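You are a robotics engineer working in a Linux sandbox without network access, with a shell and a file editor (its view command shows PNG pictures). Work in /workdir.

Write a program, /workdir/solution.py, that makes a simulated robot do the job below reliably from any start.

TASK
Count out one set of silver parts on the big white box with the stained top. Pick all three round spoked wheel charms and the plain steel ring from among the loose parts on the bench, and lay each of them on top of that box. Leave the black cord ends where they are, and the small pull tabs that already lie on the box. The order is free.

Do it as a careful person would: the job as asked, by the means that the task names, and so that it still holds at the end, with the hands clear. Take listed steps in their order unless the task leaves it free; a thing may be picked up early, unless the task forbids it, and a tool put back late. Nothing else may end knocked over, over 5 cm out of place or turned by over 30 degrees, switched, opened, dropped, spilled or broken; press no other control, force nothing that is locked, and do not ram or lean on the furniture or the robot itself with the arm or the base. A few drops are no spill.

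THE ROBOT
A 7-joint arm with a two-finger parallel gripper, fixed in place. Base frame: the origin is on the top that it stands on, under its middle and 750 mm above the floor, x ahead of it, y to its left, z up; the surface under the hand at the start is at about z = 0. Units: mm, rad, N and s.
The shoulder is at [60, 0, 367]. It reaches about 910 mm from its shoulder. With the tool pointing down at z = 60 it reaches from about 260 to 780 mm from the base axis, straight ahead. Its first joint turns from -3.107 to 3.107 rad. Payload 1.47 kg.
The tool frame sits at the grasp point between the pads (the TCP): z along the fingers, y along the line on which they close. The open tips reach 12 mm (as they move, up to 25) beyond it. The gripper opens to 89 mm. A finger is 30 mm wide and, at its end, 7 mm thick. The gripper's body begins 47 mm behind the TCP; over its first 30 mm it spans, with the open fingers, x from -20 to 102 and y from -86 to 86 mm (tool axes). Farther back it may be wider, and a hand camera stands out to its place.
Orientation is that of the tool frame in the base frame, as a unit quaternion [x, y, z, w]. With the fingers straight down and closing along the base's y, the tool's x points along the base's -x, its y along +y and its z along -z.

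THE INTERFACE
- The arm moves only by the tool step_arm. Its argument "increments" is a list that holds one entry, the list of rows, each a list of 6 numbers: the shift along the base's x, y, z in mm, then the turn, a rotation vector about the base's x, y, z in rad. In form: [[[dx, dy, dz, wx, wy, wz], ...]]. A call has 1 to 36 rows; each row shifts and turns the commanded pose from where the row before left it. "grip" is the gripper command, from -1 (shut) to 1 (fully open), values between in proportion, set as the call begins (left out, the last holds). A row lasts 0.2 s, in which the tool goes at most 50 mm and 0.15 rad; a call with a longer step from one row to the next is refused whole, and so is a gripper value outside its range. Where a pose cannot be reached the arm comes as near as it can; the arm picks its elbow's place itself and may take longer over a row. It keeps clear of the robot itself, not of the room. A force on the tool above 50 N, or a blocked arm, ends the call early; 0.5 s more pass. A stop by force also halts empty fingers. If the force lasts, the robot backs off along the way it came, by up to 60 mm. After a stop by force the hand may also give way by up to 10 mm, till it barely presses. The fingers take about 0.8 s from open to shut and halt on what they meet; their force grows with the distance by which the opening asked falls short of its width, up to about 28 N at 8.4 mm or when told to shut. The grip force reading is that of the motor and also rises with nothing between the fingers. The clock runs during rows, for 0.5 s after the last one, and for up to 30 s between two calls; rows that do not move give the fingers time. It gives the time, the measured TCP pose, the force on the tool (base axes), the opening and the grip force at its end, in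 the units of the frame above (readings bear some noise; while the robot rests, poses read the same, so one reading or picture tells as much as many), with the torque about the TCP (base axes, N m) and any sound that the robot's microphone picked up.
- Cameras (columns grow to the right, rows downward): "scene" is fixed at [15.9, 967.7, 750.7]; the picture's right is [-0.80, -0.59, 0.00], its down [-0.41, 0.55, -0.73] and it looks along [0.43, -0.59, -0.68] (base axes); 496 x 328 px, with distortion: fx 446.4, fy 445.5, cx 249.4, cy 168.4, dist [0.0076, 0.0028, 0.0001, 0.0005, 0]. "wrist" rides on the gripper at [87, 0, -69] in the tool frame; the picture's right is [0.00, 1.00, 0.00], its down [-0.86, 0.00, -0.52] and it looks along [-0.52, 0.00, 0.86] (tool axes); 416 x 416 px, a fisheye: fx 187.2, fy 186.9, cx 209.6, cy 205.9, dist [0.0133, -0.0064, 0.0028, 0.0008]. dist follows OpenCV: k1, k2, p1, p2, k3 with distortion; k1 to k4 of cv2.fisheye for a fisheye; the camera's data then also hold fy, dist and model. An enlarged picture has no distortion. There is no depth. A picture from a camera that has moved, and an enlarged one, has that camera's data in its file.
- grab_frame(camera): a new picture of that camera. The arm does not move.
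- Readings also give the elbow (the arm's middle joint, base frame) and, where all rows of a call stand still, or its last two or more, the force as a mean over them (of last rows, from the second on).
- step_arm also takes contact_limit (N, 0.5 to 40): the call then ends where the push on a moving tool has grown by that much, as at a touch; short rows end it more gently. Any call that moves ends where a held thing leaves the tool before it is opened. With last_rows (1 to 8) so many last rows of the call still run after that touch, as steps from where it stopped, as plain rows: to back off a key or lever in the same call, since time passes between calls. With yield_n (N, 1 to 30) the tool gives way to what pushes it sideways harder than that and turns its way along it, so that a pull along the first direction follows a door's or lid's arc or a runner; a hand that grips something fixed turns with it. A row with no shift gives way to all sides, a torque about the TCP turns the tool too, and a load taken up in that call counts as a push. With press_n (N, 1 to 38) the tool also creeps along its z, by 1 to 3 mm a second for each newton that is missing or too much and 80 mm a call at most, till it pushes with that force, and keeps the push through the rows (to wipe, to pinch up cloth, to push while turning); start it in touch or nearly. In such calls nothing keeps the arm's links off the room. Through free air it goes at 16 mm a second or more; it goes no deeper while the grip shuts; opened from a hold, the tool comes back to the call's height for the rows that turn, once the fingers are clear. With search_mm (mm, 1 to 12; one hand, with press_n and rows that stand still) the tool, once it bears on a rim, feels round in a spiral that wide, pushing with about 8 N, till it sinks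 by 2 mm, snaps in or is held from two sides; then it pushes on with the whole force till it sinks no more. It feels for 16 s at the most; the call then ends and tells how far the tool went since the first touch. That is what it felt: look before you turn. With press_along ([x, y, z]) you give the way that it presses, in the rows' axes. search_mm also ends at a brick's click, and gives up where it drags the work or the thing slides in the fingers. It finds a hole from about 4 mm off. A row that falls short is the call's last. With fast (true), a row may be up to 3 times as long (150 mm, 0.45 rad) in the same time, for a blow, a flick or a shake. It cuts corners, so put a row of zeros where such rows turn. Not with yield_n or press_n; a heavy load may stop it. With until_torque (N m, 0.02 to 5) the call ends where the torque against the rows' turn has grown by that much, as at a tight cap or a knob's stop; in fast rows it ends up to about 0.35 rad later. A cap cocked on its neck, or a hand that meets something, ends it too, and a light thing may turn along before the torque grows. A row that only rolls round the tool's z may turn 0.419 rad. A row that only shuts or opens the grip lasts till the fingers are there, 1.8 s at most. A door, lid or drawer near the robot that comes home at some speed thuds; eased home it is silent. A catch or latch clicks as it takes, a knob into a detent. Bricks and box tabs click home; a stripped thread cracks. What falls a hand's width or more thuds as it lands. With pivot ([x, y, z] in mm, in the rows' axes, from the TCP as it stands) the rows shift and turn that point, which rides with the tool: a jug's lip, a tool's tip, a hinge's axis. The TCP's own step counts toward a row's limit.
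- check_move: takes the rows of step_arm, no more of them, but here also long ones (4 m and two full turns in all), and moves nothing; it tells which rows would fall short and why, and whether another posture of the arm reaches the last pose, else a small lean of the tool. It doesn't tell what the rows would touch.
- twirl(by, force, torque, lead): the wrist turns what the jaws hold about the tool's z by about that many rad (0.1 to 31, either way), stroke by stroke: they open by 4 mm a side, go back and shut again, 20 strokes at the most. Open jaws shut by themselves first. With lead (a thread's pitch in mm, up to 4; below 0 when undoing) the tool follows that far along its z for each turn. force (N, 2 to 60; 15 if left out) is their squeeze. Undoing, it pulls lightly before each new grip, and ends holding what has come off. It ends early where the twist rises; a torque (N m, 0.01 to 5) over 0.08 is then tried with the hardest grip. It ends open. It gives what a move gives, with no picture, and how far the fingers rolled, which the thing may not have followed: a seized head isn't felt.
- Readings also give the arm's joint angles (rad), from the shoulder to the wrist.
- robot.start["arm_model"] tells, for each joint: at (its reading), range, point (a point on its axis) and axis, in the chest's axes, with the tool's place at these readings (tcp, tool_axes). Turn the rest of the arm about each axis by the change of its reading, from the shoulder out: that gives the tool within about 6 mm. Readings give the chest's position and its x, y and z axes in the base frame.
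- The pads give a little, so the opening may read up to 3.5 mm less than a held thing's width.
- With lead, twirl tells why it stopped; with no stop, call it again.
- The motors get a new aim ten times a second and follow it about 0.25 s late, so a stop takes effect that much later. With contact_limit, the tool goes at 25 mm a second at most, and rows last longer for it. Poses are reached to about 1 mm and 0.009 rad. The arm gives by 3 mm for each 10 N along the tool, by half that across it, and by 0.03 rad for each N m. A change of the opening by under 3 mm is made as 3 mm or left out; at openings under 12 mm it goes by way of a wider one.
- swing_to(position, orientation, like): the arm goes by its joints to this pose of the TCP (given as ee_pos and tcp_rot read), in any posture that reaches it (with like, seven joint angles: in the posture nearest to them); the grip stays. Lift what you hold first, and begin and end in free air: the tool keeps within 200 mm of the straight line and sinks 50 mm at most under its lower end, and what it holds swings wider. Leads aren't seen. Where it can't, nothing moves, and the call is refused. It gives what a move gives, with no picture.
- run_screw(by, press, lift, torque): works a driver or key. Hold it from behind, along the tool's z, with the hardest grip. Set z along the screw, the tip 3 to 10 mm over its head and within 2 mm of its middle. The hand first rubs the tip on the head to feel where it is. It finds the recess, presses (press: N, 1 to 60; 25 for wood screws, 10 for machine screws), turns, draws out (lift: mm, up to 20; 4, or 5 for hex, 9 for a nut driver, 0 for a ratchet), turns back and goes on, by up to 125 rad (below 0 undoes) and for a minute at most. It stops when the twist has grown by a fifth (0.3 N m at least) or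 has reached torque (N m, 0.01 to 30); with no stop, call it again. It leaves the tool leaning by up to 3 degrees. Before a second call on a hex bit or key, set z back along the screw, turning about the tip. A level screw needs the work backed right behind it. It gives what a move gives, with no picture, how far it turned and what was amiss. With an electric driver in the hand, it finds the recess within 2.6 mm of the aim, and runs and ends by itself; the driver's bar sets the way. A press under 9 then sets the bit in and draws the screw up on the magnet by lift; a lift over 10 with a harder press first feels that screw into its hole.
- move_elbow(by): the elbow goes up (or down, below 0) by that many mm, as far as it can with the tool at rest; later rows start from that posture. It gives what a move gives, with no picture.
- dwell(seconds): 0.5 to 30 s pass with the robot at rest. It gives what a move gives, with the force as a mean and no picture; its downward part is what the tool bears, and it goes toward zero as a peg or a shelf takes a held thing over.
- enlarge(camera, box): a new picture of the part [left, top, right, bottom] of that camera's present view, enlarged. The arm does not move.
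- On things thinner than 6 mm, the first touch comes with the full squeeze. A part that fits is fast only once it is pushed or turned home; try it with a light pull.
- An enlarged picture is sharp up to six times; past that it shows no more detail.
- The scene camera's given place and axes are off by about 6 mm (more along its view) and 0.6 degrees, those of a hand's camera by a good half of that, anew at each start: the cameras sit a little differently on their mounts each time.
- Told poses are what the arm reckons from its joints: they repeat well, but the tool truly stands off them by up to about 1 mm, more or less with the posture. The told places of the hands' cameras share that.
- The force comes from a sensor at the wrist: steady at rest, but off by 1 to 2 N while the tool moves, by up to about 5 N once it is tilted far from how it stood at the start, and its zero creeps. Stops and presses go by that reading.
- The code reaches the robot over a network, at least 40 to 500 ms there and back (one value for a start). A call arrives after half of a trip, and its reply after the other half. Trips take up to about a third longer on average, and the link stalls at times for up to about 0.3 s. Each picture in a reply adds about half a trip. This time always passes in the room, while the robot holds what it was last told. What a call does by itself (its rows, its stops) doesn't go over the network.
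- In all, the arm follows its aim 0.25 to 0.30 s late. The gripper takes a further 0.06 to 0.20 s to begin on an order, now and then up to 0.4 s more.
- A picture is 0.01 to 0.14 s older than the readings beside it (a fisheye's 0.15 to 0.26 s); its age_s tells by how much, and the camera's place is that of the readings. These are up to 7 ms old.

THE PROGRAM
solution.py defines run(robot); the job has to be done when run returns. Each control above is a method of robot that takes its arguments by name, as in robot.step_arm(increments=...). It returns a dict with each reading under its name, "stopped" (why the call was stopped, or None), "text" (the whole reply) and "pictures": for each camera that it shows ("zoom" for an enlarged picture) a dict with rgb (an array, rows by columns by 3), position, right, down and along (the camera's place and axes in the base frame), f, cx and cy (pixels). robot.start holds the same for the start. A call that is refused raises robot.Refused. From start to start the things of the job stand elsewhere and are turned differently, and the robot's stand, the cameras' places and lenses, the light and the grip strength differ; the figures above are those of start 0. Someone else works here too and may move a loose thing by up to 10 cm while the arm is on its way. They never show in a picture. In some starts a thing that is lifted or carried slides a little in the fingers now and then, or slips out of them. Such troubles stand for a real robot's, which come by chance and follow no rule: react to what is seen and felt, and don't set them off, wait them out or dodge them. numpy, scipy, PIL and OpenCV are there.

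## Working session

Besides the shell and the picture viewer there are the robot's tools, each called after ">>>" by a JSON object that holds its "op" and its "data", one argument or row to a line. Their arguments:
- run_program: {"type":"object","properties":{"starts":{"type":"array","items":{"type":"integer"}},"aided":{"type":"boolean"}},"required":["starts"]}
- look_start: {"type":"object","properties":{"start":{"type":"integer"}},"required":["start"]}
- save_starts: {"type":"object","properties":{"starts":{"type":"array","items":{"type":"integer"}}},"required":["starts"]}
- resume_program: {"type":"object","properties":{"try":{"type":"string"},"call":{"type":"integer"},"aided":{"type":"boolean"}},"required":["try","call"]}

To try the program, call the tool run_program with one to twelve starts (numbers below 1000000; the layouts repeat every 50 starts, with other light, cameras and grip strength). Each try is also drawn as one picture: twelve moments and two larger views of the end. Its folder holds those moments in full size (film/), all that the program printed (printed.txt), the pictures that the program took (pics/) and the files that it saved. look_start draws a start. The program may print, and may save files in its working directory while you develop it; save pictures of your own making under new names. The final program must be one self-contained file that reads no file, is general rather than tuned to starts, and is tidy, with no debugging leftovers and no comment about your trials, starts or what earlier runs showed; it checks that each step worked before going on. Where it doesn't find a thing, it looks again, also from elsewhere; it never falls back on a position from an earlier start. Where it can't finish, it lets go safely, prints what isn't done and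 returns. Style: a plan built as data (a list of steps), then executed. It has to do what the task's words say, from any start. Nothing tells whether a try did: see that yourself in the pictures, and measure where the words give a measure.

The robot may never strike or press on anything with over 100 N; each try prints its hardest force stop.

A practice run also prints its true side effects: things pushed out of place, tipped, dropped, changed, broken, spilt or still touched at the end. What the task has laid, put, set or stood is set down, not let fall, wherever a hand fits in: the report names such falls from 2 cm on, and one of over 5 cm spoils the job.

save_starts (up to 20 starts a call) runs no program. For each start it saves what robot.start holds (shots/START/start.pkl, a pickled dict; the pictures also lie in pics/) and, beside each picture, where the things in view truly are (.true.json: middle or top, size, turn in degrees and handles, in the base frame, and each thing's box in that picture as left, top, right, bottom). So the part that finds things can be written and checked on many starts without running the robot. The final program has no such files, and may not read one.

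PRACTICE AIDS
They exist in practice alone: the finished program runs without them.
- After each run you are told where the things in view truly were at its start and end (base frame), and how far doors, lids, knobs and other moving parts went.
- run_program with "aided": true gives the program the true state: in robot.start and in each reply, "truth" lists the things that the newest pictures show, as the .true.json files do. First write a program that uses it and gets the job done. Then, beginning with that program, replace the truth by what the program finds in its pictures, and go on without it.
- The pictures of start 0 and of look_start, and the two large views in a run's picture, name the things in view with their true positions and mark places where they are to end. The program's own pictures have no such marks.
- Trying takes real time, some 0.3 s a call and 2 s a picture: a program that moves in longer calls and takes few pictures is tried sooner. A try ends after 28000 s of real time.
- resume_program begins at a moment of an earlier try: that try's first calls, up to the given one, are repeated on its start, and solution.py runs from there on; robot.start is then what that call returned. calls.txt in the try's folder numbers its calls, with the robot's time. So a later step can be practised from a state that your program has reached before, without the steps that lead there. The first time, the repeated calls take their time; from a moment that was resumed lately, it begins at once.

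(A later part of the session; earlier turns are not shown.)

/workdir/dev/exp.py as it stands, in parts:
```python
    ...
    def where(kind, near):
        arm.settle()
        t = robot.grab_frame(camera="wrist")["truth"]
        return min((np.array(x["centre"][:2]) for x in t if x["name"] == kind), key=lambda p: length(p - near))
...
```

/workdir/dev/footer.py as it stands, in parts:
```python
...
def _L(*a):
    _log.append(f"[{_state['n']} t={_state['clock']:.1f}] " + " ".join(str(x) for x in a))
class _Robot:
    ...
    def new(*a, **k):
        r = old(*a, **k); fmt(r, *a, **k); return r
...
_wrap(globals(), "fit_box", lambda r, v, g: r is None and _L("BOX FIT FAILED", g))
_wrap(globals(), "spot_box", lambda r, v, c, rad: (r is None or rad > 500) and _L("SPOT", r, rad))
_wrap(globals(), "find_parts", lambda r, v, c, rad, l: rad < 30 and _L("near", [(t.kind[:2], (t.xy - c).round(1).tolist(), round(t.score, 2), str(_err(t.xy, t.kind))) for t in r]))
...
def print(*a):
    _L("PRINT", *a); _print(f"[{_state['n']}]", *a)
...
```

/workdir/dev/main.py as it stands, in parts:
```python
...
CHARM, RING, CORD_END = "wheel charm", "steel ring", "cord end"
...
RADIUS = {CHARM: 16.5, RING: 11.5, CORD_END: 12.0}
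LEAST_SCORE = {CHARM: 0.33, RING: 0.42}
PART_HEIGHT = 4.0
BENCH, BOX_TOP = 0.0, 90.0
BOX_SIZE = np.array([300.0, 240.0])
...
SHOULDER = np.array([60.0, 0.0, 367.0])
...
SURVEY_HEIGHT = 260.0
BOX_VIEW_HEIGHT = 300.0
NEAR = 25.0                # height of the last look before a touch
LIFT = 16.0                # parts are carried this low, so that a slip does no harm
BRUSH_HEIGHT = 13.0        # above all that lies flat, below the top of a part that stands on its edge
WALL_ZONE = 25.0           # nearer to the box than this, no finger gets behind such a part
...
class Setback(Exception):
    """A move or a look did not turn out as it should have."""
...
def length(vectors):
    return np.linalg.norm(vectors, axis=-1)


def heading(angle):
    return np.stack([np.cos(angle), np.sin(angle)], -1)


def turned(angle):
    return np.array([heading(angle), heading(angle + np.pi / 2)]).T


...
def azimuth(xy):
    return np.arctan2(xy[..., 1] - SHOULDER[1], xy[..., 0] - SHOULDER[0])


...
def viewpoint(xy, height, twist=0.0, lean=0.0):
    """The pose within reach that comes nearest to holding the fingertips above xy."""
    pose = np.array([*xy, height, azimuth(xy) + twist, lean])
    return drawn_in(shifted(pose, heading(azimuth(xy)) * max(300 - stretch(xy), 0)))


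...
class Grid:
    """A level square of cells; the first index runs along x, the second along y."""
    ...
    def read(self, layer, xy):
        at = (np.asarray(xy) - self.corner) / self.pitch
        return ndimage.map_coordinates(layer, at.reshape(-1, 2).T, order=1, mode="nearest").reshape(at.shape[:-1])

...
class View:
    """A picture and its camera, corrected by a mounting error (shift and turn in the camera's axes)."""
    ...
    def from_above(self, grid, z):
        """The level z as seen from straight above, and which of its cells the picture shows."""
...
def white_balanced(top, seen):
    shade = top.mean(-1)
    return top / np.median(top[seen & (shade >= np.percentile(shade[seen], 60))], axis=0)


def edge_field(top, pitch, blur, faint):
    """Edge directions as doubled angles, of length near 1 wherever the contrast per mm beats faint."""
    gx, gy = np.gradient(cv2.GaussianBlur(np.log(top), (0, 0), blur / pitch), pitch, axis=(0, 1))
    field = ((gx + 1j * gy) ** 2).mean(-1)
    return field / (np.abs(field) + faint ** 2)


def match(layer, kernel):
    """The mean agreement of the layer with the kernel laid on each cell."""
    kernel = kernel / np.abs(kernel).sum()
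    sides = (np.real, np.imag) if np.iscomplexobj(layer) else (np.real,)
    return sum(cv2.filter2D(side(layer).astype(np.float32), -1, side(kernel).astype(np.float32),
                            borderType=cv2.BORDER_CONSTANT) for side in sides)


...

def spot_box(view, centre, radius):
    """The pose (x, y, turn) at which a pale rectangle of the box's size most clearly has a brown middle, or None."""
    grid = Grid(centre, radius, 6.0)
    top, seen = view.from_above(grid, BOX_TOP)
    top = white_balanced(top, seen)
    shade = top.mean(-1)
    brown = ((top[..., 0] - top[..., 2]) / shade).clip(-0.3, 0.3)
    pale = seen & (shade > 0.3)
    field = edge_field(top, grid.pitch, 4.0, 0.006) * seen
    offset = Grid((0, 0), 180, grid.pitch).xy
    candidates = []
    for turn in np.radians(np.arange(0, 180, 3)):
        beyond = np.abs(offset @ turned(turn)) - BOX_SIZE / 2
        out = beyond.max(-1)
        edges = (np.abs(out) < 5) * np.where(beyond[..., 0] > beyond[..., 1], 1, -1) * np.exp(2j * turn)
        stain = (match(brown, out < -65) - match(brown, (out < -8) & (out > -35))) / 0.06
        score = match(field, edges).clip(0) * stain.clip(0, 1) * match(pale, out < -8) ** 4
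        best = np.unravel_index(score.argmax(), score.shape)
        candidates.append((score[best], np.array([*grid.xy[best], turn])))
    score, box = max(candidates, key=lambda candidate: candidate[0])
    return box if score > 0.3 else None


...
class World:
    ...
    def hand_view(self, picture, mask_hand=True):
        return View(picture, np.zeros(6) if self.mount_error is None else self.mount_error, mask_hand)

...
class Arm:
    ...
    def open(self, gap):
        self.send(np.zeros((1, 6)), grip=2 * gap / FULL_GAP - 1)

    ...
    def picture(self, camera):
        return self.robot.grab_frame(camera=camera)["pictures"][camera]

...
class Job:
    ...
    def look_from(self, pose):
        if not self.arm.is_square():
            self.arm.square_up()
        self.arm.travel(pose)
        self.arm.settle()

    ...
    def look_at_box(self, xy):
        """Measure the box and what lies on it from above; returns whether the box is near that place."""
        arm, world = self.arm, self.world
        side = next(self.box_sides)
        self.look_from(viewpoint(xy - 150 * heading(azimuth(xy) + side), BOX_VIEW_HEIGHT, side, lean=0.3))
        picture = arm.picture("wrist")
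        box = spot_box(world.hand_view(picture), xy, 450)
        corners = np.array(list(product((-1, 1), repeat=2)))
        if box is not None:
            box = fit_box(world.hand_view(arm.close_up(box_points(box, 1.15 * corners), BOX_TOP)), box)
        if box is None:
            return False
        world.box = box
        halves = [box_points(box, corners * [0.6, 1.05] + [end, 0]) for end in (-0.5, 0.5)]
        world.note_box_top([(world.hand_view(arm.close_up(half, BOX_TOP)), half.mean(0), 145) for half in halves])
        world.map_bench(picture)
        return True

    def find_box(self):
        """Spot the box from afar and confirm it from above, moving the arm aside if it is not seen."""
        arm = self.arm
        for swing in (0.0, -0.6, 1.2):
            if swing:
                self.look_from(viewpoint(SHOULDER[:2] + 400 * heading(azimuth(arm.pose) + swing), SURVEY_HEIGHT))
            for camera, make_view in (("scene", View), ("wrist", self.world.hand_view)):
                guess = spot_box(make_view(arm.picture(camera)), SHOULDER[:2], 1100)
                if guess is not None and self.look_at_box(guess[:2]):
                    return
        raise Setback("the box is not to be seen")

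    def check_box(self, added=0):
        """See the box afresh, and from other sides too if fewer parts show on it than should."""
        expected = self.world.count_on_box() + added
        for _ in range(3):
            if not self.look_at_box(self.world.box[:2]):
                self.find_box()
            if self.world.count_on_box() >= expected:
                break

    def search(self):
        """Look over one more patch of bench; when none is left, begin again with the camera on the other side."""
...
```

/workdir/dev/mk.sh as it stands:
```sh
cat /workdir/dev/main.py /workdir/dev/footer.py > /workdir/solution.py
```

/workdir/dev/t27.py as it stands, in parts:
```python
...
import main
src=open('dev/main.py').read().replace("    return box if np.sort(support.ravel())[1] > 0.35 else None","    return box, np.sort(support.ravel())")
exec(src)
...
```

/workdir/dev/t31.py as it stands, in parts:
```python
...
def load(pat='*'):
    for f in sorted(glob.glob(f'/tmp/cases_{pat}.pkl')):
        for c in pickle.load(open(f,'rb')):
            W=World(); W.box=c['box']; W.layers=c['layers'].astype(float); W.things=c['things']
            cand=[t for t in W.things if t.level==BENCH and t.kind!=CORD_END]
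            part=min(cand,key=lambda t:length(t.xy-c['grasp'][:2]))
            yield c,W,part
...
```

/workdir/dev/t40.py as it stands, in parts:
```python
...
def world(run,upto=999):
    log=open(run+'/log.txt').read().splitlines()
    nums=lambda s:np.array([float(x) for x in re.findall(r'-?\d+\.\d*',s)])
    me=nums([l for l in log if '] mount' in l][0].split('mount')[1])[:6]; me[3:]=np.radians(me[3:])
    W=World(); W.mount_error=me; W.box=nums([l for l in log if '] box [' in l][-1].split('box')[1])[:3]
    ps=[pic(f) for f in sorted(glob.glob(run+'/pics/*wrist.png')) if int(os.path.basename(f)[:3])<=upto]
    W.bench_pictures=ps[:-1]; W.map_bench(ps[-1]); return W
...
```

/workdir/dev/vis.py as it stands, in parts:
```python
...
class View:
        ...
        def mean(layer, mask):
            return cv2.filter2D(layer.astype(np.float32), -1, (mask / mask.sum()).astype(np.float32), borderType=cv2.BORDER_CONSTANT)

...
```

View /workdir/runs/049_start305/film.png

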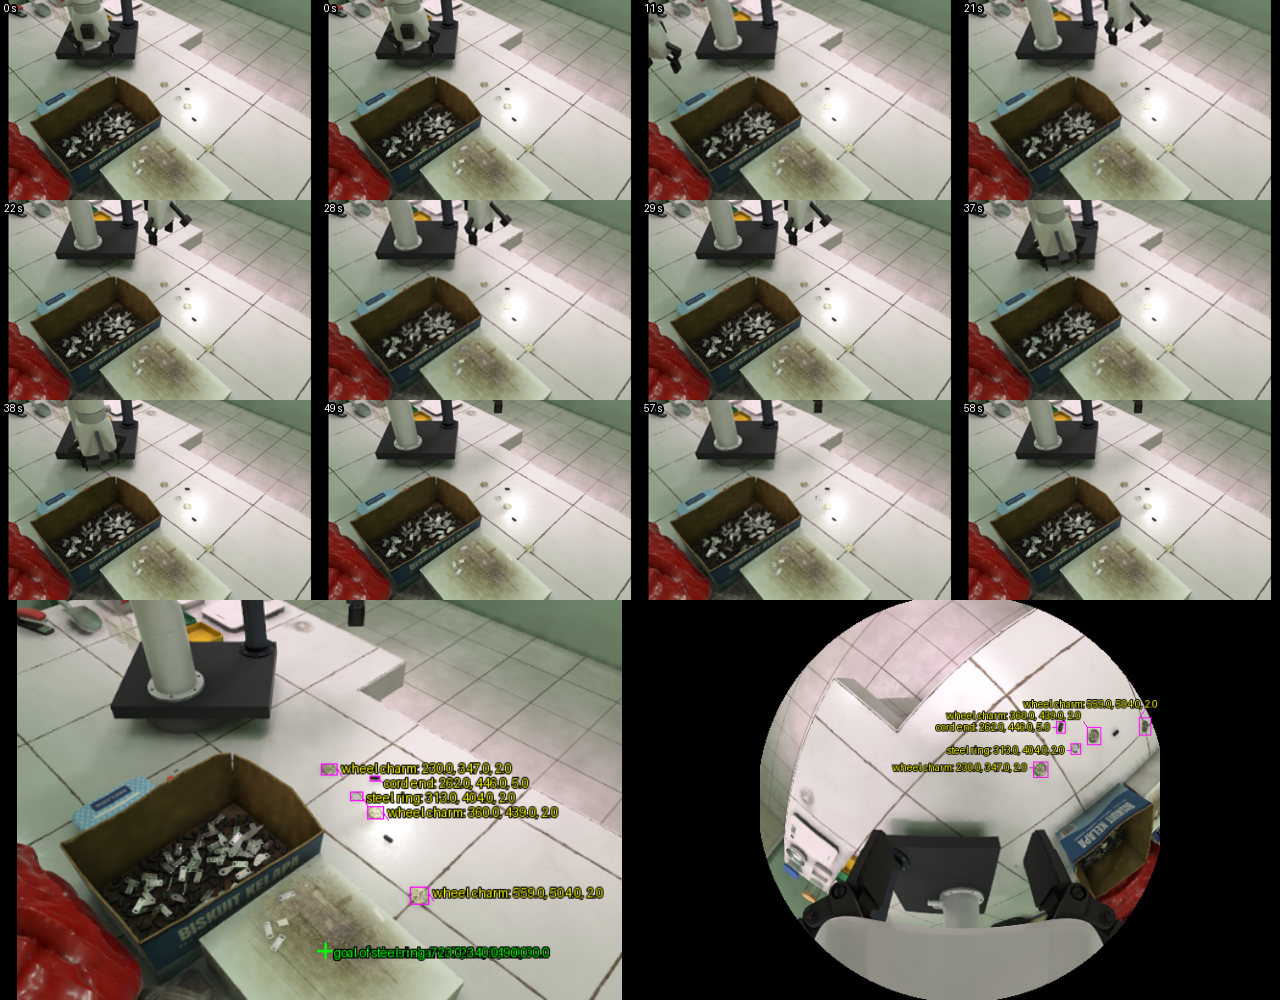

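```bash
cd /workdir; cat dev/t40.py | head -60; cat dev/mont.py | head -30; cat runs/049_start305/pics/001_scene.json | head -c 900; python3 - <<'E'
from PIL import Image
import glob
fs=['001_scene','002_wrist','007_wrist','012_wrist','017_wrist','022_wrist','027_wrist']
im=Image.new('RGB',(416*4+80,416*2))
x=0
for i,f in enumerate(fs):
    p=Image.open(f'runs/049_start305/pics/{f}.png').convert('RGB')
    if i==0: im.paste(p,(0,0))
    elif i<4: im.paste(p,(496+(i-1)*416,0))
    else: im.paste(p,((i-4)*416,416))
im.save('dev/m1.png')
E
```

```text
from main import *; from ds import *
import os, time, sys
np.set_printoptions(precision=2,suppress=True,linewidth=170)
def world(run,upto=999):
    log=open(run+'/log.txt').read().splitlines()
    nums=lambda s:np.array([float(x) for x in re.findall(r'-?\d+\.\d*',s)])
    me=nums([l for l in log if '] mount' in l][0].split('mount')[1])[:6]; me[3:]=np.radians(me[3:])
    W=World(); W.mount_error=me; W.box=nums([l for l in log if '] box [' in l][-1].split('box')[1])[:3]
    ps=[pic(f) for f in sorted(glob.glob(run+'/pics/*wrist.png')) if int(os.path.basename(f)[:3])<=upto]
    W.bench_pictures=ps[:-1]; W.map_bench(ps[-1]); return W
def show(run,c,z,first,r=70,maxn=4,step=1):
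    W=world(run); ims=[]; c=np.array(c,float)
    for f in sorted(glob.glob(run+'/pics/*zoom.png')):
        n=int(os.path.basename(f)[:3])
        if n<first: continue
        v=W.hand_view(pic(f))
        if not v.shows(at_height(c,z)) or v.place[2]>400: continue
        up=[(a.round(1),b.round(2)) for a,b in find_upright_parts(v,c,25)]
        print(n,v.place.round(),up,[(p.kind,p.xy.round(),round(p.score,2)) for p in find_parts(v,c,25,0.)])
        g=Grid(c,r,0.5); top,seen=v.from_above(g,z); im=(top*seen[...,None]).clip(0,255).astype(np.uint8)[...,::-1].copy()
        im[np.abs(outside_box(W.box,g.xy))<0.3]=(0,0,255); im[np.abs(W.room(g.xy,0.))<0.3]=(255,0,0); im[np.abs(W.room(g.xy,55.))<0.3]=(0,255,0); im[np.abs(W.room(g.xy,110.))<0.3]=(0,255,255)
        ims.append(im)
    ims=ims[::step][:maxn]
    while len(ims)<maxn: ims.append(ims[0]*0)
    return np.hstack(ims)
if __name__=='__main__':
    a=show('../runs/042_start41',(553,364),13.,280); print()
    b=show('../runs/042_start8',(407,252),2.,250)
    cv2.imwrite('m1.png',np.vstack([a,b]))
import pickle,cv2,numpy as np,sys
def load(i): return pickle.load(open(f'/workdir/shots/{i}/start.pkl','rb'))
if __name__=='__main__':
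    cam=sys.argv[1]; ids=[int(a) for a in sys.argv[3:]]
    ims=[]
    for i in ids:
        im=load(i)['pictures'][cam]['rgb'][:,:,::-1].copy()
        cv2.putText(im,str(i),(5,20),0,0.7,(0,255,255),2)
        ims.append(im)
    H=max(i.shape[0] for i in ims);W=max(i.shape[1] for i in ims)
    ims=[cv2.copyMakeBorder(i,0,H-i.shape[0],0,W-i.shape[1],0) for i in ims]
    n=3
    while len(ims)%n: ims.append(ims[0]*0)
    cv2.imwrite(sys.argv[2],np.vstack([np.hstack(ims[k:k+n]) for k in range(0,len(ims),n)]))
{"position": [1067.0, 333.8, 780.1], "right": [0.0018, 1.0, 0.0], "down": [0.7389, -0.0013, -0.6738], "along": [-0.6738, 0.0012, -0.7389], "f": 423.5, "cx": 249.4, "cy": 168.4, "fy": 422.6, "dist": [0.0076, 0.0028, 0.0001, 0.0005, 0], "model": "radial", "age_s": 0.047}
```

View /workdir/dev/m1.png

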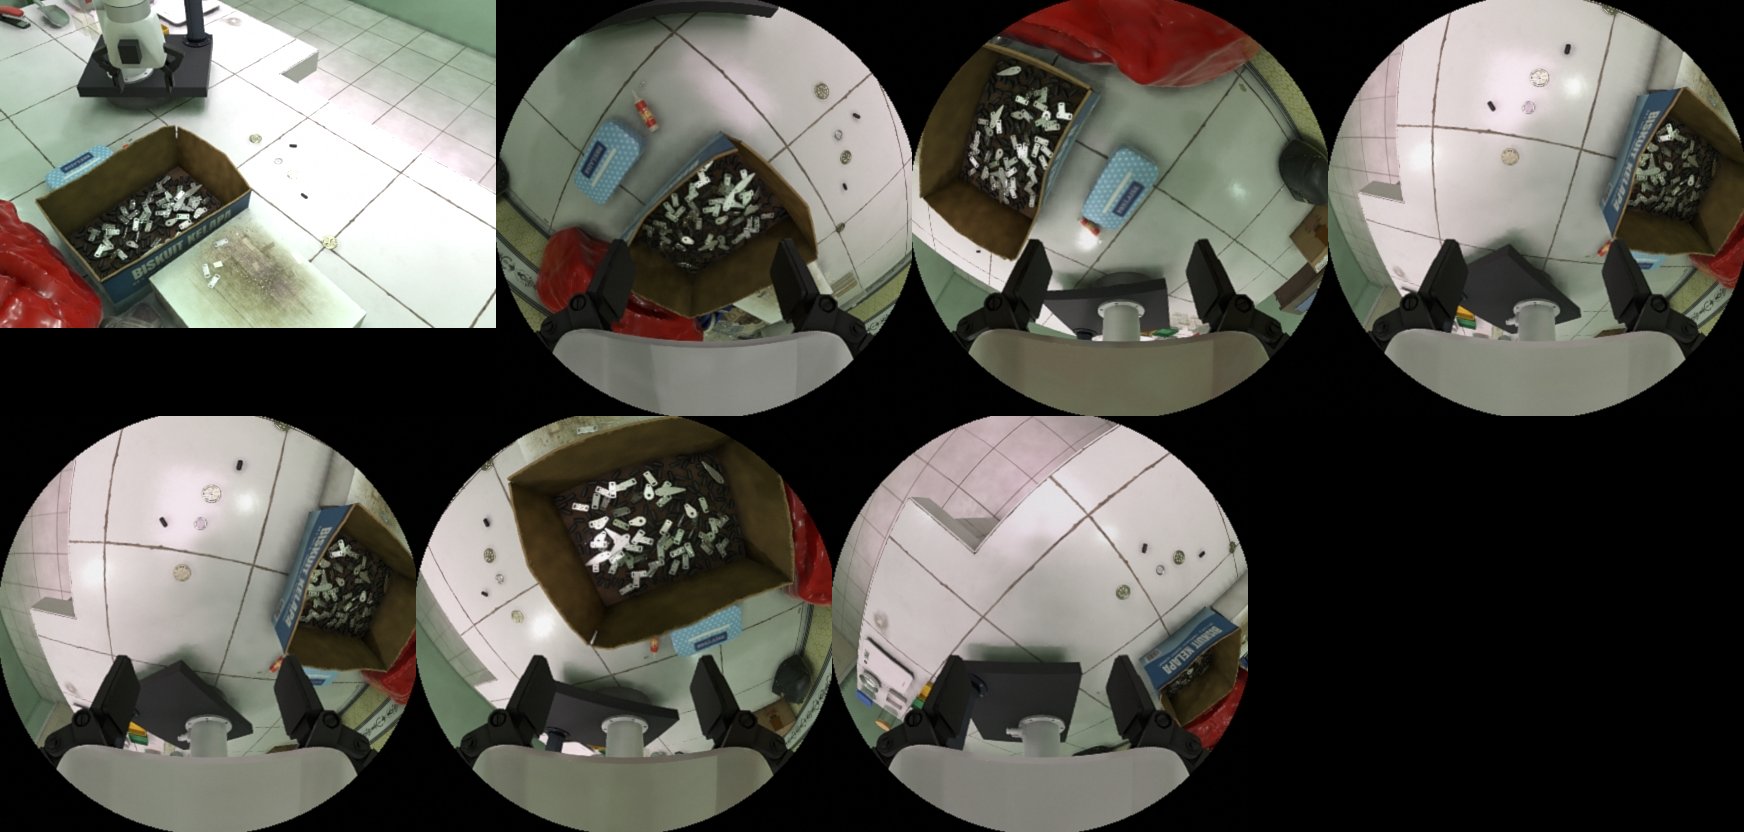

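```bash
cd /workdir/dev; cat ds.py | head -40; ls ../shots | wc -l; ls ../shots | sort -n | tr '\n' ' '; nproc; ls -d ../runs/* | wc -l
```

```text
import glob,json,numpy as np,cv2,re
def truth(start):
    i=start%50; th={}
    for c in ('scene','wrist'):
        for t in json.load(open(f'/workdir/shots/{i}/pics/000_{c}.true.json'))['things']:
            th[(t['name'],tuple(t.get('centre',t.get('top'))))]=t
    return list(th.values())
def pic(f):
    c={k:(np.array(v) if isinstance(v,list) else v) for k,v in json.load(open(f[:-4]+'.json')).items()}
    c['rgb']=cv2.imread(f)[:,:,::-1].copy(); return c
def roomf(start):
    from scipy.spatial.transform import Rotation as Rot
    b=[t for t in truth(start) if 'box top' in t['name']][0]
    rot=np.radians(b['yaw']+93); R=Rot.from_euler('z',rot)
    return lambda x,y,z=0:R.apply([x-671,y-651,0])+[b['top'][0],b['top'][1],z]
def survey(start):
    fs=sorted(glob.glob(f'/workdir/runs/009_start{start}/pics/*.png'))[2:]
    tags='full1 cell1 cell2 carton full2 cell3 box1 full3 box2 boxnear scenebox scell1 scell2 hover'.split()
    return {t:pic(f) for t,f in zip(tags,fs)}
STARTS=[1,2,7,9,13,19,53,55]
20
0 1 2 3 4 5 6 7 8 9 10 11 12 13 14 15 16 17 18 19 2
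171
```

>>> {"op": "save_starts", "data": {
  "starts": [1005,1055,1105,1155,1205,1255,1305,1355,1405,1455,1002,1008,1012,1052,1058,1062,1102,1108,1112,1152]
}}

```text
shots/1005: start.pkl, pics/000_scene.true.json, pics/000_wrist.true.json
shots/1055: start.pkl, pics/000_scene.true.json, pics/000_wrist.true.json
shots/1105: start.pkl, pics/000_scene.true.json, pics/000_wrist.true.json
shots/1155: start.pkl, pics/000_scene.true.json, pics/000_wrist.true.json
shots/1205: start.pkl, pics/000_scene.true.json, pics/000_wrist.true.json
shots/1255: start.pkl, pics/000_scene.true.json, pics/000_wrist.true.json
shots/1305: start.pkl, pics/000_scene.true.json, pics/000_wrist.true.json
shots/1355: start.pkl, pics/000_scene.true.json, pics/000_wrist.true.json
shots/1405: start.pkl, pics/000_scene.true.json, pics/000_wrist.true.json
shots/1455: start.pkl, pics/000_scene.true.json, pics/000_wrist.true.json
shots/1002: start.pkl, pics/000_scene.true.json, pics/000_wrist.true.json
shots/1008: start.pkl, pics/000_scene.true.json, pics/000_wrist.true.json
shots/1012: start.pkl, pics/000_scene.true.json, pics/000_wrist.true.json
shots/1052: start.pkl, pics/000_scene.true.json, pics/000_wrist.true.json
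shots/1058: start.pkl, pics/000_scene.true.json, pics/000_wrist.true.json
shots/1062: start.pkl, pics/000_scene.true.json, pics/000_wrist.true.json
shots/1102: start.pkl, pics/000_scene.true.json, pics/000_wrist.true.json
shots/1108: start.pkl, pics/000_scene.true.json, pics/000_wrist.true.json
shots/1112: start.pkl, pics/000_scene.true.json, pics/000_wrist.true.json
shots/1152: start.pkl, pics/000_scene.true.json, pics/000_wrist.true.json
```

```bash
cd /workdir/dev; cat > t59.py <<'E'
from main import *; from ds import *
import os,sys,pickle
from multiprocessing import Pool
cv2.setNumThreads(1)
def spot(view, centre, radius):
    grid = Grid(centre, radius, 6.0)
    top, seen = view.from_above(grid, BOX_TOP)
    top = white_balanced(top, seen)
    shade = top.mean(-1)
    brown = ((top[..., 0] - top[..., 2]) / shade).clip(-0.3, 0.3)
    pale = seen & (shade > 0.3)
    field = edge_field(top, grid.pitch, 4.0, 0.006) * seen
    offset = Grid((0, 0), 180, grid.pitch).xy
    S=[];P=[]
    for turn in np.radians(np.arange(0, 180, 3)):
        beyond = np.abs(offset @ turned(turn)) - BOX_SIZE / 2
        out = beyond.max(-1)
        edges = (np.abs(out) < 5) * np.where(beyond[..., 0] > beyond[..., 1], 1, -1) * np.exp(2j * turn)
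        stain = (match(brown, out < -65) - match(brown, (out < -8) & (out > -35))) / 0.06
        a,b,c=match(field, edges).clip(0) , stain , match(pale, out < -8) ** 4
        score=a*b.clip(0,1)*c
        S.append(score); P.append((a,b,c))
    S=np.array(S); k=np.unravel_index(S.argmax(),S.shape)
    xy=grid.xy[k[1:]]
    second=S.max(0)[length(grid.xy-xy)>150].max()
    return S[k],xy,np.array([x[k[1:]] for x in P[k[0]]]),second
def job(f):
    return f,spot(View(pic(f)),SHOULDER[:2],1100),pic(f)['position']
if __name__=='__main__':
    fs={}
    for f in sorted(glob.glob('../runs/*/pics/000_scene.png'))+sorted(glob.glob('../shots/*/pics/000_scene.png')):
        fs[int(re.search(r'(\d+)/pics',f).group(1))]=f
    np.set_printoptions(precision=2,suppress=True,linewidth=170)
    with Pool(2) as p: R=p.map(job,[fs[k] for k in sorted(fs)])
    for f,(s,xy,parts,second),pos in sorted(R,key=lambda r:r[1][0]):
        print(f.split('/')[2],round(s,2),xy,parts,round(second,2),pos)
E
time python3 t59.py > t59.out; wc -l t59.out; head -45 t59.out; awk '{print $3,$4}' t59.out | sort | uniq -c | sort -rn | head -40
```

```text
124 t59.out
049_start305 0.24 [700. 382.] [0.44 1.8  0.56] 0.22 [1067.   333.8  780.1]
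1055 0.3 [682. 370.] [0.31 1.32 0.99] 0.3 [1177.8  566.1  597.6]
1405 0.34 [682. 340.] [0.34 2.38 1.  ] 0.3 [1189.1  563.7  612.7]
024_start65 0.41 [682. 334.] [0.48 2.36 0.87] 0.2 [1122.4  396.   767.2]
044_start45 0.42 [646. 628.] [0.47 2.34 0.89] 0.35 [780.4 912.2 844.5]
041_start211 0.44 [640. 640.] [0.44 2.58 1.  ] 0.3 [ 821.5 1146.4  640.3]
036_start39 0.47 [676. 346.] [0.47 2.24 1.  ] 0.23 [1119.4  486.5  654.4]
024_start51 0.48 [658. 688.] [0.5  2.06 0.96] 0.26 [711.9 -49.4 891.4]
037_start47 0.52 [646. 622.] [0.52 2.18 1.  ] 0.33 [ 792.2 1001.1  803.6]
036_start33 0.52 [676. 340.] [0.52 2.63 1.  ] 0.33 [1134.1  554.2  641.5]
026_start114 0.53 [664. 328.] [0.53 2.48 1.  ] 0.16 [1161.8  512.8  671.8]
1455 0.53 [688. 346.] [0.53 2.5  1.  ] 0.19 [1120.6  530.8  689.8]
024_start67 0.54 [628. 628.] [0.54 2.43 1.  ] 0.34 [ 719.  1156.8  632.9]
11 0.54 [676. 646.] [0.59 2.48 0.91] 0.32 [ 822.9 1066.4  742.3]
049_start303 0.54 [688. 658.] [0.61 2.55 0.89] 0.2 [668.3 960.7 832. ]
1355 0.54 [676. 328.] [0.55 2.17 0.99] 0.26 [1089.3  368.1  789.9]
036_start35 0.55 [646. 616.] [0.55 2.31 1.  ] 0.28 [ 713.2 1060.   689.3]
045_start49 0.55 [664. 340.] [0.55 2.14 1.  ] 0.25 [1053.3  464.2  757.8]
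029_start23 0.56 [886.  -8.] [0.56 2.32 1.  ] 0.33 [1159.4  144.3  849.2]
028_start24 0.56 [646. 622.] [0.56 2.21 1.  ] 0.2 [757.4 921.9 901.9]
1058 0.56 [724. 340.] [0.74 2.84 0.77] 0.32 [599.1 994.7 622.2]
1008 0.57 [688. 340.] [0.57 2.17 1.  ] 0.31 [1047.8  525.1  714.9]
049_start306 0.57 [640. 694.] [0.57 2.03 1.  ] 0.28 [ 654.4 -221.4  674.9]
026_start104 0.57 [670. 664.] [0.57 2.   1.  ] 0.29 [566.2 -70.9 868.4]
024_start55 0.57 [730. 352.] [0.6  2.18 0.96] 0.19 [ 502.6 -234.2  778.6]
2 0.59 [730. 334.] [0.66 2.58 0.89] 0.23 [908.4 509.7 855.8]
041_start207 0.59 [676. 640.] [0.61 2.6  0.96] 0.34 [707.7 919.6 829.1]
6 0.59 [640. 640.] [0.6 2.8 1. ] 0.37 [-311.   477.1  599.8]
028_start25 0.59 [646. 670.] [0.59 1.94 1.  ] 0.33 [ 558.7 -236.5  655.4]
036_start34 0.61 [ 748. -170.] [0.62 2.54 0.98] 0.33 [1245.3 -258.9  604.1]
041_start201 0.62 [676. 694.] [0.62 1.8  1.  ] 0.25 [ 674.8 -398.8 1077. ]
7 0.63 [664. 652.] [0.66 2.37 0.95] 0.25 [706.3 934.9 849.6]
037_start46 0.64 [922. -14.] [0.68 2.38 0.95] 0.27 [1179.1  134.6  887.1]
048_start311 0.67 [664. 670.] [0.67 2.52 1.  ] 0.13 [955.7 417.7 876.7]
1305 0.68 [718. 340.] [0.71 2.42 0.96] 0.22 [977.3 529.4 819.3]
048_start346 0.72 [922. -20.] [0.76 2.57 0.94] 0.3 [1074.9  239.5  867.3]
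048_start340 0.72 [706. 358.] [0.72 3.16 1.  ] 0.31 [288.5 905.7 657. ]
026_start111 0.72 [670. 646.] [0.72 2.48 1.  ] 0.4 [ 748.4 1154.4  674.1]
036_start30 0.73 [718. 334.] [0.73 2.79 0.99] 0.29 [1108.7  602.3  695.6]
049_start307 0.73 [658. 652.] [0.75 2.98 0.97] 0.32 [ 80.9 978.2 698.2]
049_start302 0.73 [718. 340.] [0.74 2.55 0.99] 0.36 [-44.8 449.5 861.4]
048_start316 0.74 [724. 340.] [0.81 2.9  0.91] 0.26 [724.4 964.2 586.4]
19 0.74 [658. 652.] [0.74 2.78 1.  ] 0.16 [ 27.5 757.2 900.1]
041_start210 0.75 [688. 640.] [0.77 2.86 0.97] 0.29 [  2.1 944.1 800.8]
024_start68 0.76 [682. 658.] [0.79 2.86 0.96] 0.19 [-39.1 944.2 645.9]
      4 [730. 346.]
      4 [724. 340.]
      4 [718. 346.]
      4 [676. 652.]
      3 [730. 340.]
      3 [724. 346.]
      3 [718. 340.]
      3 [718. 334.]
      3 [712. 334.]
      3 [688. 658.]
      3 [676. 658.]
      3 [676. 646.]
      3 [670. 652.]
      3 [658. 652.]
      2 [736. 346.]
      2 [736. 334.]
      2 [730. 334.]
      2 [712. 340.]
      2 [706. 328.]
      2 [694. 664.]
      2 [688. 304.]
      2 [682. 664.]
      2 [682. 658.]
      2 [676. 640.]
      2 [670. 658.]
      2 [670. 646.]
      2 [670. 640.]
      2 [664. 652.]
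      2 [646. 622.]
      2 [640. 640.]
      1 [922. -20.]
      1 [922. -14.]
      1 [886. -8.]
      1 [742. 334.]
      1 [736. 352.]
      1 [736. 322.]
      1 [736. 316.]
      1 [730. 352.]
      1 [724. 334.]
      1 [724. 328.]
real	3m42.099s
user	6m48.368s
sys	0m7.044s
```

```bash
cd /workdir/dev; python3 - <<'E'
import glob,json
seen={}
for f in glob.glob('../shots/*/pics/*.true.json'):
    for t in json.load(open(f))['things']:
        if t['name'] not in seen: seen[t['name']]=(f,t)
for k,(f,t) in seen.items(): print(k,f.split('/')[2],{a:b for a,b in t.items() if a not in('name','box')})
E
python3 - <<'E'
import glob,json,pickle,numpy as np,re
for f in sorted(glob.glob('/workdir/shots/*/start.pkl'))[:60]:
    s=pickle.load(open(f,'rb')); p=np.array(s['ee_pos'])
    b=[t['top'] for c in('scene','wrist') for t in json.load(open(f.replace('start.pkl',f'pics/000_{c}.true.json')))['things'] if 'box top' in t['name']]
    print(f.split('/')[3],p,round(np.arctan2(p[1],p[0]-60),2),b[:1],b and round(np.arctan2(b[0][1],b[0][0]-60),2))
E
```

```text
wheel charm 3 {'centre': [339.0, 480.0, 2.0], 'size': [34.0, 32.0, 4.0], 'yaw': 46.0, 'tilt': 0, 'foot_top_z': [0.0, 4.0]}
white counting box top 3 {'top': [671.0, 651.0, 90.0], 'size': [270.0, 210.0], 'yaw': -93.0}
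steel ring 3 {'centre': [450.0, 382.0, 2.0], 'size': [25.0, 25.0, 6.0], 'yaw': -78.0, 'tilt': 0, 'foot_top_z': [-1.0, 5.0]}
cord end 3 {'centre': [270.0, 400.0, 5.0], 'size': [21.0, 9.0, 9.0], 'yaw': -50.0, 'tilt': 0, 'foot_top_z': [0.0, 9.0]}
long zip puller 1155 {'centre': [425.0, 199.0, 17.0], 'size': [54.0, 16.0, 2.0], 'yaw': -43.0, 'tilt': 5, 'foot_top_z': [13.0, 20.0]}
zip pull tab 1155 {'centre': [452.0, 206.0, 16.0], 'size': [28.0, 11.0, 2.0], 'yaw': -70.0, 'tilt': 0, 'foot_top_z': [15.0, 17.0]}
teardrop zip puller 8 {'centre': [463.0, 207.0, 14.0], 'size': [28.0, 17.0, 2.0], 'yaw': 167.0, 'tilt': 0, 'foot_top_z': [13.0, 15.0]}
small glue bottle 17 {'centre': [590.0, 113.0, 9.0], 'size': [87.0, 18.0, 18.0], 'yaw': -109.0, 'tilt': 0, 'foot_top_z': [0.0, 18.0]}
blue tissue pack 17 {'centre': [714.0, 120.0, 23.0], 'corners': [[790.0, 82.0, 18.0], [791.0, 158.0, 18.0], [638.0, 158.0, 29.0], [637.0, 82.0, 29.0]], 'top_z': 47.0}
open parts carton 1002 {'centre': [526.0, 135.0, 72.0], 'size': [280.0, 354.0, 143.0], 'yaw': -135.0, 'tilt': 0, 'foot_top_z': [0.0, 143.0]}
0 [476.3 241.6 306.2] 0.53 [[671.0, 651.0, 90.0]] 0.82
1 [442.6 298.  331.1] 0.66 [[671.0, 652.0, 90.0]] 0.82
10 [229.5 373.7 277.2] 1.14 [[671.0, 651.0, 90.0]] 0.82
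1002 [386.2 137.4 297.9] 0.4 [[723.0, 340.0, 90.0]] 0.47
1005 [141.3 435.4 275.8] 1.39 [[723.0, 340.0, 90.0]] 0.47
1008 [239.2 451.3 241.7] 1.19 [[723.0, 340.0, 90.0]] 0.47
1012 [475.2 243.3 257.6] 0.53 [[723.0, 340.0, 90.0]] 0.47
1052 [119.5 449.4 328.2] 1.44 [[723.0, 340.0, 90.0]] 0.47
1055 [514.5  55.2 236.9] 0.12 [[723.0, 340.0, 90.0]] 0.47
1058 [117.9 453.8 304.9] 1.44 [[723.0, 340.0, 90.0]] 0.47
1062 [328.4 292.6 301.8] 0.83 [[723.0, 340.0, 90.0]] 0.47
11 [413.7  95.7 331.9] 0.26 [[671.0, 652.0, 90.0]] 0.82
1102 [429.7 317.1 313.4] 0.71 [[723.0, 340.0, 90.0]] 0.47
1105 [282.6 425.2 285.4] 1.09 [[723.0, 340.0, 90.0]] 0.47
1108 [460.2 -50.3 318.6] -0.13 [[723.0, 340.0, 90.0]] 0.47
1112 [450.5 105.2 332.4] 0.26 [[723.0, 340.0, 90.0]] 0.47
1152 [447.3 291.8 289.3] 0.65 [[723.0, 340.0, 90.0]] 0.47
1155 [180.8 435.2 245.5] 1.3 [[723.0, 340.0, 90.0]] 0.47
12 [210.6 324.9 323.9] 1.14 [[723.0, 340.0, 90.0]] 0.47
1205 [467.  258.1 313.4] 0.57 [[723.0, 340.0, 90.0]] 0.47
1255 [445.6 124.8 298.2] 0.31 [[723.0, 340.0, 90.0]] 0.47
13 [443.8 -31.5 330.6] -0.08 [[723.0, 340.0, 90.0]] 0.47
1305 [378.  100.5 262. ] 0.31 [[723.0, 340.0, 90.0]] 0.47
1355 [460.3 -50.4 314.2] -0.13 [[723.0, 340.0, 90.0]] 0.47
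14 [416.1 260.3 257.7] 0.63 [[723.0, 340.0, 90.0]] 0.47
1405 [ 88.2 376.1 226.1] 1.5 [] []
1455 [350.3 371.5 248.4] 0.91 [[723.0, 340.0, 90.0]] 0.47
15 [ 64.4 526.1 267.2] 1.56 [[723.0, 340.0, 90.0]] 0.47
16 [516.  136.  224.9] 0.29 [[723.0, 340.0, 90.0]] 0.47
17 [431.7  92.  333.2] 0.24 [[671.0, 651.0, 90.0]] 0.82
18 [474.1 245.6 276.1] 0.54 [[671.0, 651.0, 90.0]] 0.82
19 [230.4 279.9 332.1] 1.02 [[671.0, 651.0, 90.0]] 0.82
2 [231.8 306.6 325.3] 1.06 [[723.0, 340.0, 90.0]] 0.47
3 [268.7 308.8 283.5] 0.98 [[671.0, 651.0, 90.0]] 0.82
4 [129.2 399.2 328.7] 1.4 [[671.0, 651.0, 90.0]] 0.82
5 [431.5 260.4 247.2] 0.61 [[723.0, 340.0, 90.0]] 0.47
6 [481.2 232.4 291.6] 0.5 [[671.0, 651.0, 90.0]] 0.82
7 [461.2  37.5 305.1] 0.09 [[671.0, 651.0, 90.0]] 0.82
8 [429.3 317.6 310.6] 0.71 [[723.0, 340.0, 90.0]] 0.47
9 [215.5 332.6 270.3] 1.13 [[671.0, 651.0, 90.0]] 0.82
```

```bash
cd /workdir/dev; python3 - <<'E'
import cv2,numpy as np,glob
fs=['../shots/6/pics/000_scene.png','../runs/041_start201/pics/000_scene.png','../runs/024_start55/pics/000_scene.png','../shots/1055/pics/000_scene.png','../shots/1405/pics/000_scene.png','../runs/049_start302/pics/000_scene.png','../runs/036_start34/pics/000_scene.png','../shots/1058/pics/000_scene.png','../runs/026_start111/pics/000_scene.png']
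ims=[cv2.imread(f) for f in fs]
ims=[cv2.resize(i,(496,328)) for i in ims]
cv2.imwrite('m1.png',np.vstack([np.hstack(ims[k:k+3]) for k in range(0,9,3)]))
E
```

```text
(no output)
```

View /workdir/dev/m1.png

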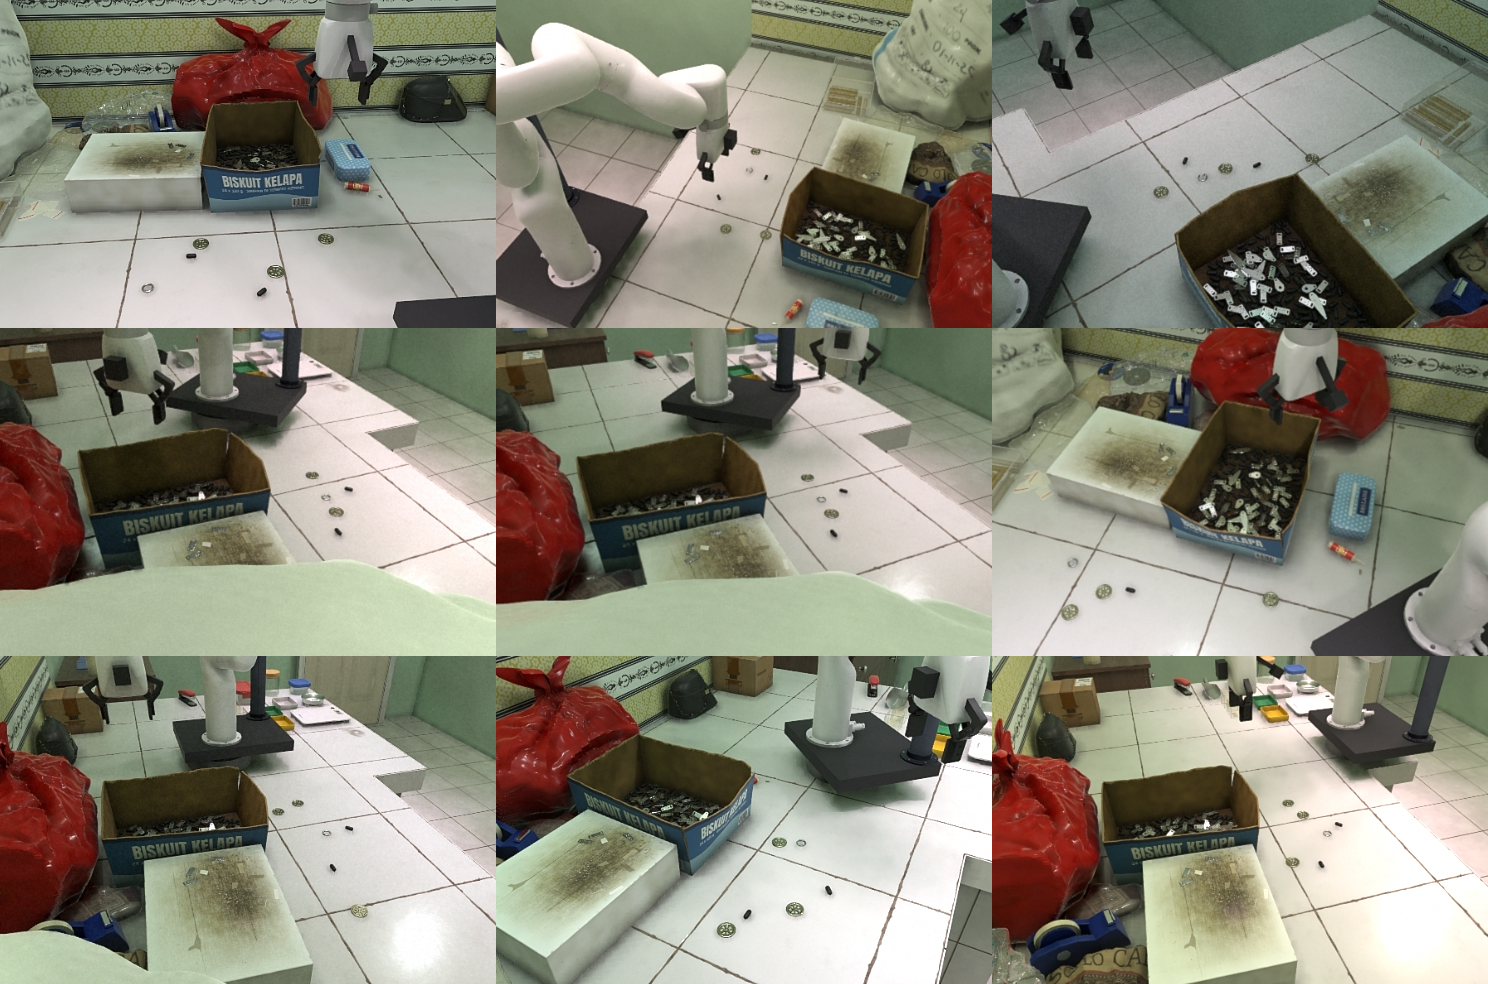

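```bash
cd /workdir; grep -l "SPOT None 450\|BOX FIT FAILED" runs/0[2-4]*/log.txt; grep -c "] box \[" runs/0[2-4]*/log.txt | awk -F: '{s+=$2} END {print s" box looks"}'; cp dev/main.py dev/main_v9.py; python3 - <<'E'
s=open('dev/main.py').read()
def rep(a,b):
    global s
    assert s.count(a)==1,a
    s=s.replace(a,b)
rep('''def spot_box(view, centre, radius):
''','''def spot_box(view, centre, radius, least_score):
''')
rep("return box if score > 0.3 else None","return box if score > least_score else None")
rep("box = spot_box(world.hand_view(picture), xy, 450)","box = spot_box(world.hand_view(picture), xy, 450, FAINT_BOX)")
rep('''LEAST_SCORE = {CHARM: 0.33, RING: 0.42}
''','''LEAST_SCORE = {CHARM: 0.33, RING: 0.42}
CLEAR_BOX, FAINT_BOX = 0.45, 0.2  # scores for the likeness to the box
''')
rep('''BOX_VIEW_HEIGHT = 300.0
''','''BOX_VIEW_HEIGHT = 300.0
LOOKOUT_HEIGHT = 340.0
LOOKOUT_BEARINGS = (-1.2, -0.4, 0.4, 1.2)
''')
a=s.index("    def find_box(self):"); b=s.index("    def check_box(")
s=s[:a]+'''    def far_views(self):
        """The scene camera's view, then the hand's as it stays near the base and looks out in each direction."""
        arm = self.arm
        yield View(arm.picture("scene"))
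        for bearing in sorted(LOOKOUT_BEARINGS, key=lambda bearing: abs(bearing - azimuth(arm.pose))):
            self.look_from(viewpoint(SHOULDER[:2] + 430 * heading(bearing), LOOKOUT_HEIGHT, lean=0.6))
            yield self.world.hand_view(arm.picture("wrist"))

    def find_box(self):
        """Spot the box from afar and confirm it from above; a faint likeness is followed up only as a last resort."""
        for least_score in (CLEAR_BOX, FAINT_BOX):
            for view in self.far_views():
                guess = spot_box(view, SHOULDER[:2], 1100, least_score)
                if guess is not None and self.look_at_box(guess[:2]):
                    return
        raise Setback("the box is not to be seen")

'''+s[b:]
open('dev/main.py','w').write(s)
f=open('dev/footer.py').read()
f=f.replace('lambda r, v, c, rad: (r is None or rad > 500) and _L("SPOT", r, rad))','lambda r, v, c, rad, least: (r is None or rad > 500) and _L("SPOT", r, rad, least))')
open('dev/footer.py','w').write(f)
E
cat > dev/h_box.py <<'E'


def run(robot):
    job = Job(robot)
    views = job.far_views()
    next(views)
    for view in views:
        r = job.arm.reading
        print(np.round(job.arm.pose, 2), np.round(r["joint angles"], 1), r["elbow"])
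    real = job.far_views
    job.far_views = lambda: islice(real(), 1, None)
    job.find_box()
    print("box", job.world.box.round(2), job.arm.reading["clock"])
E
cat dev/main.py dev/h_box.py > solution.py
```

```text
558 box looks
```

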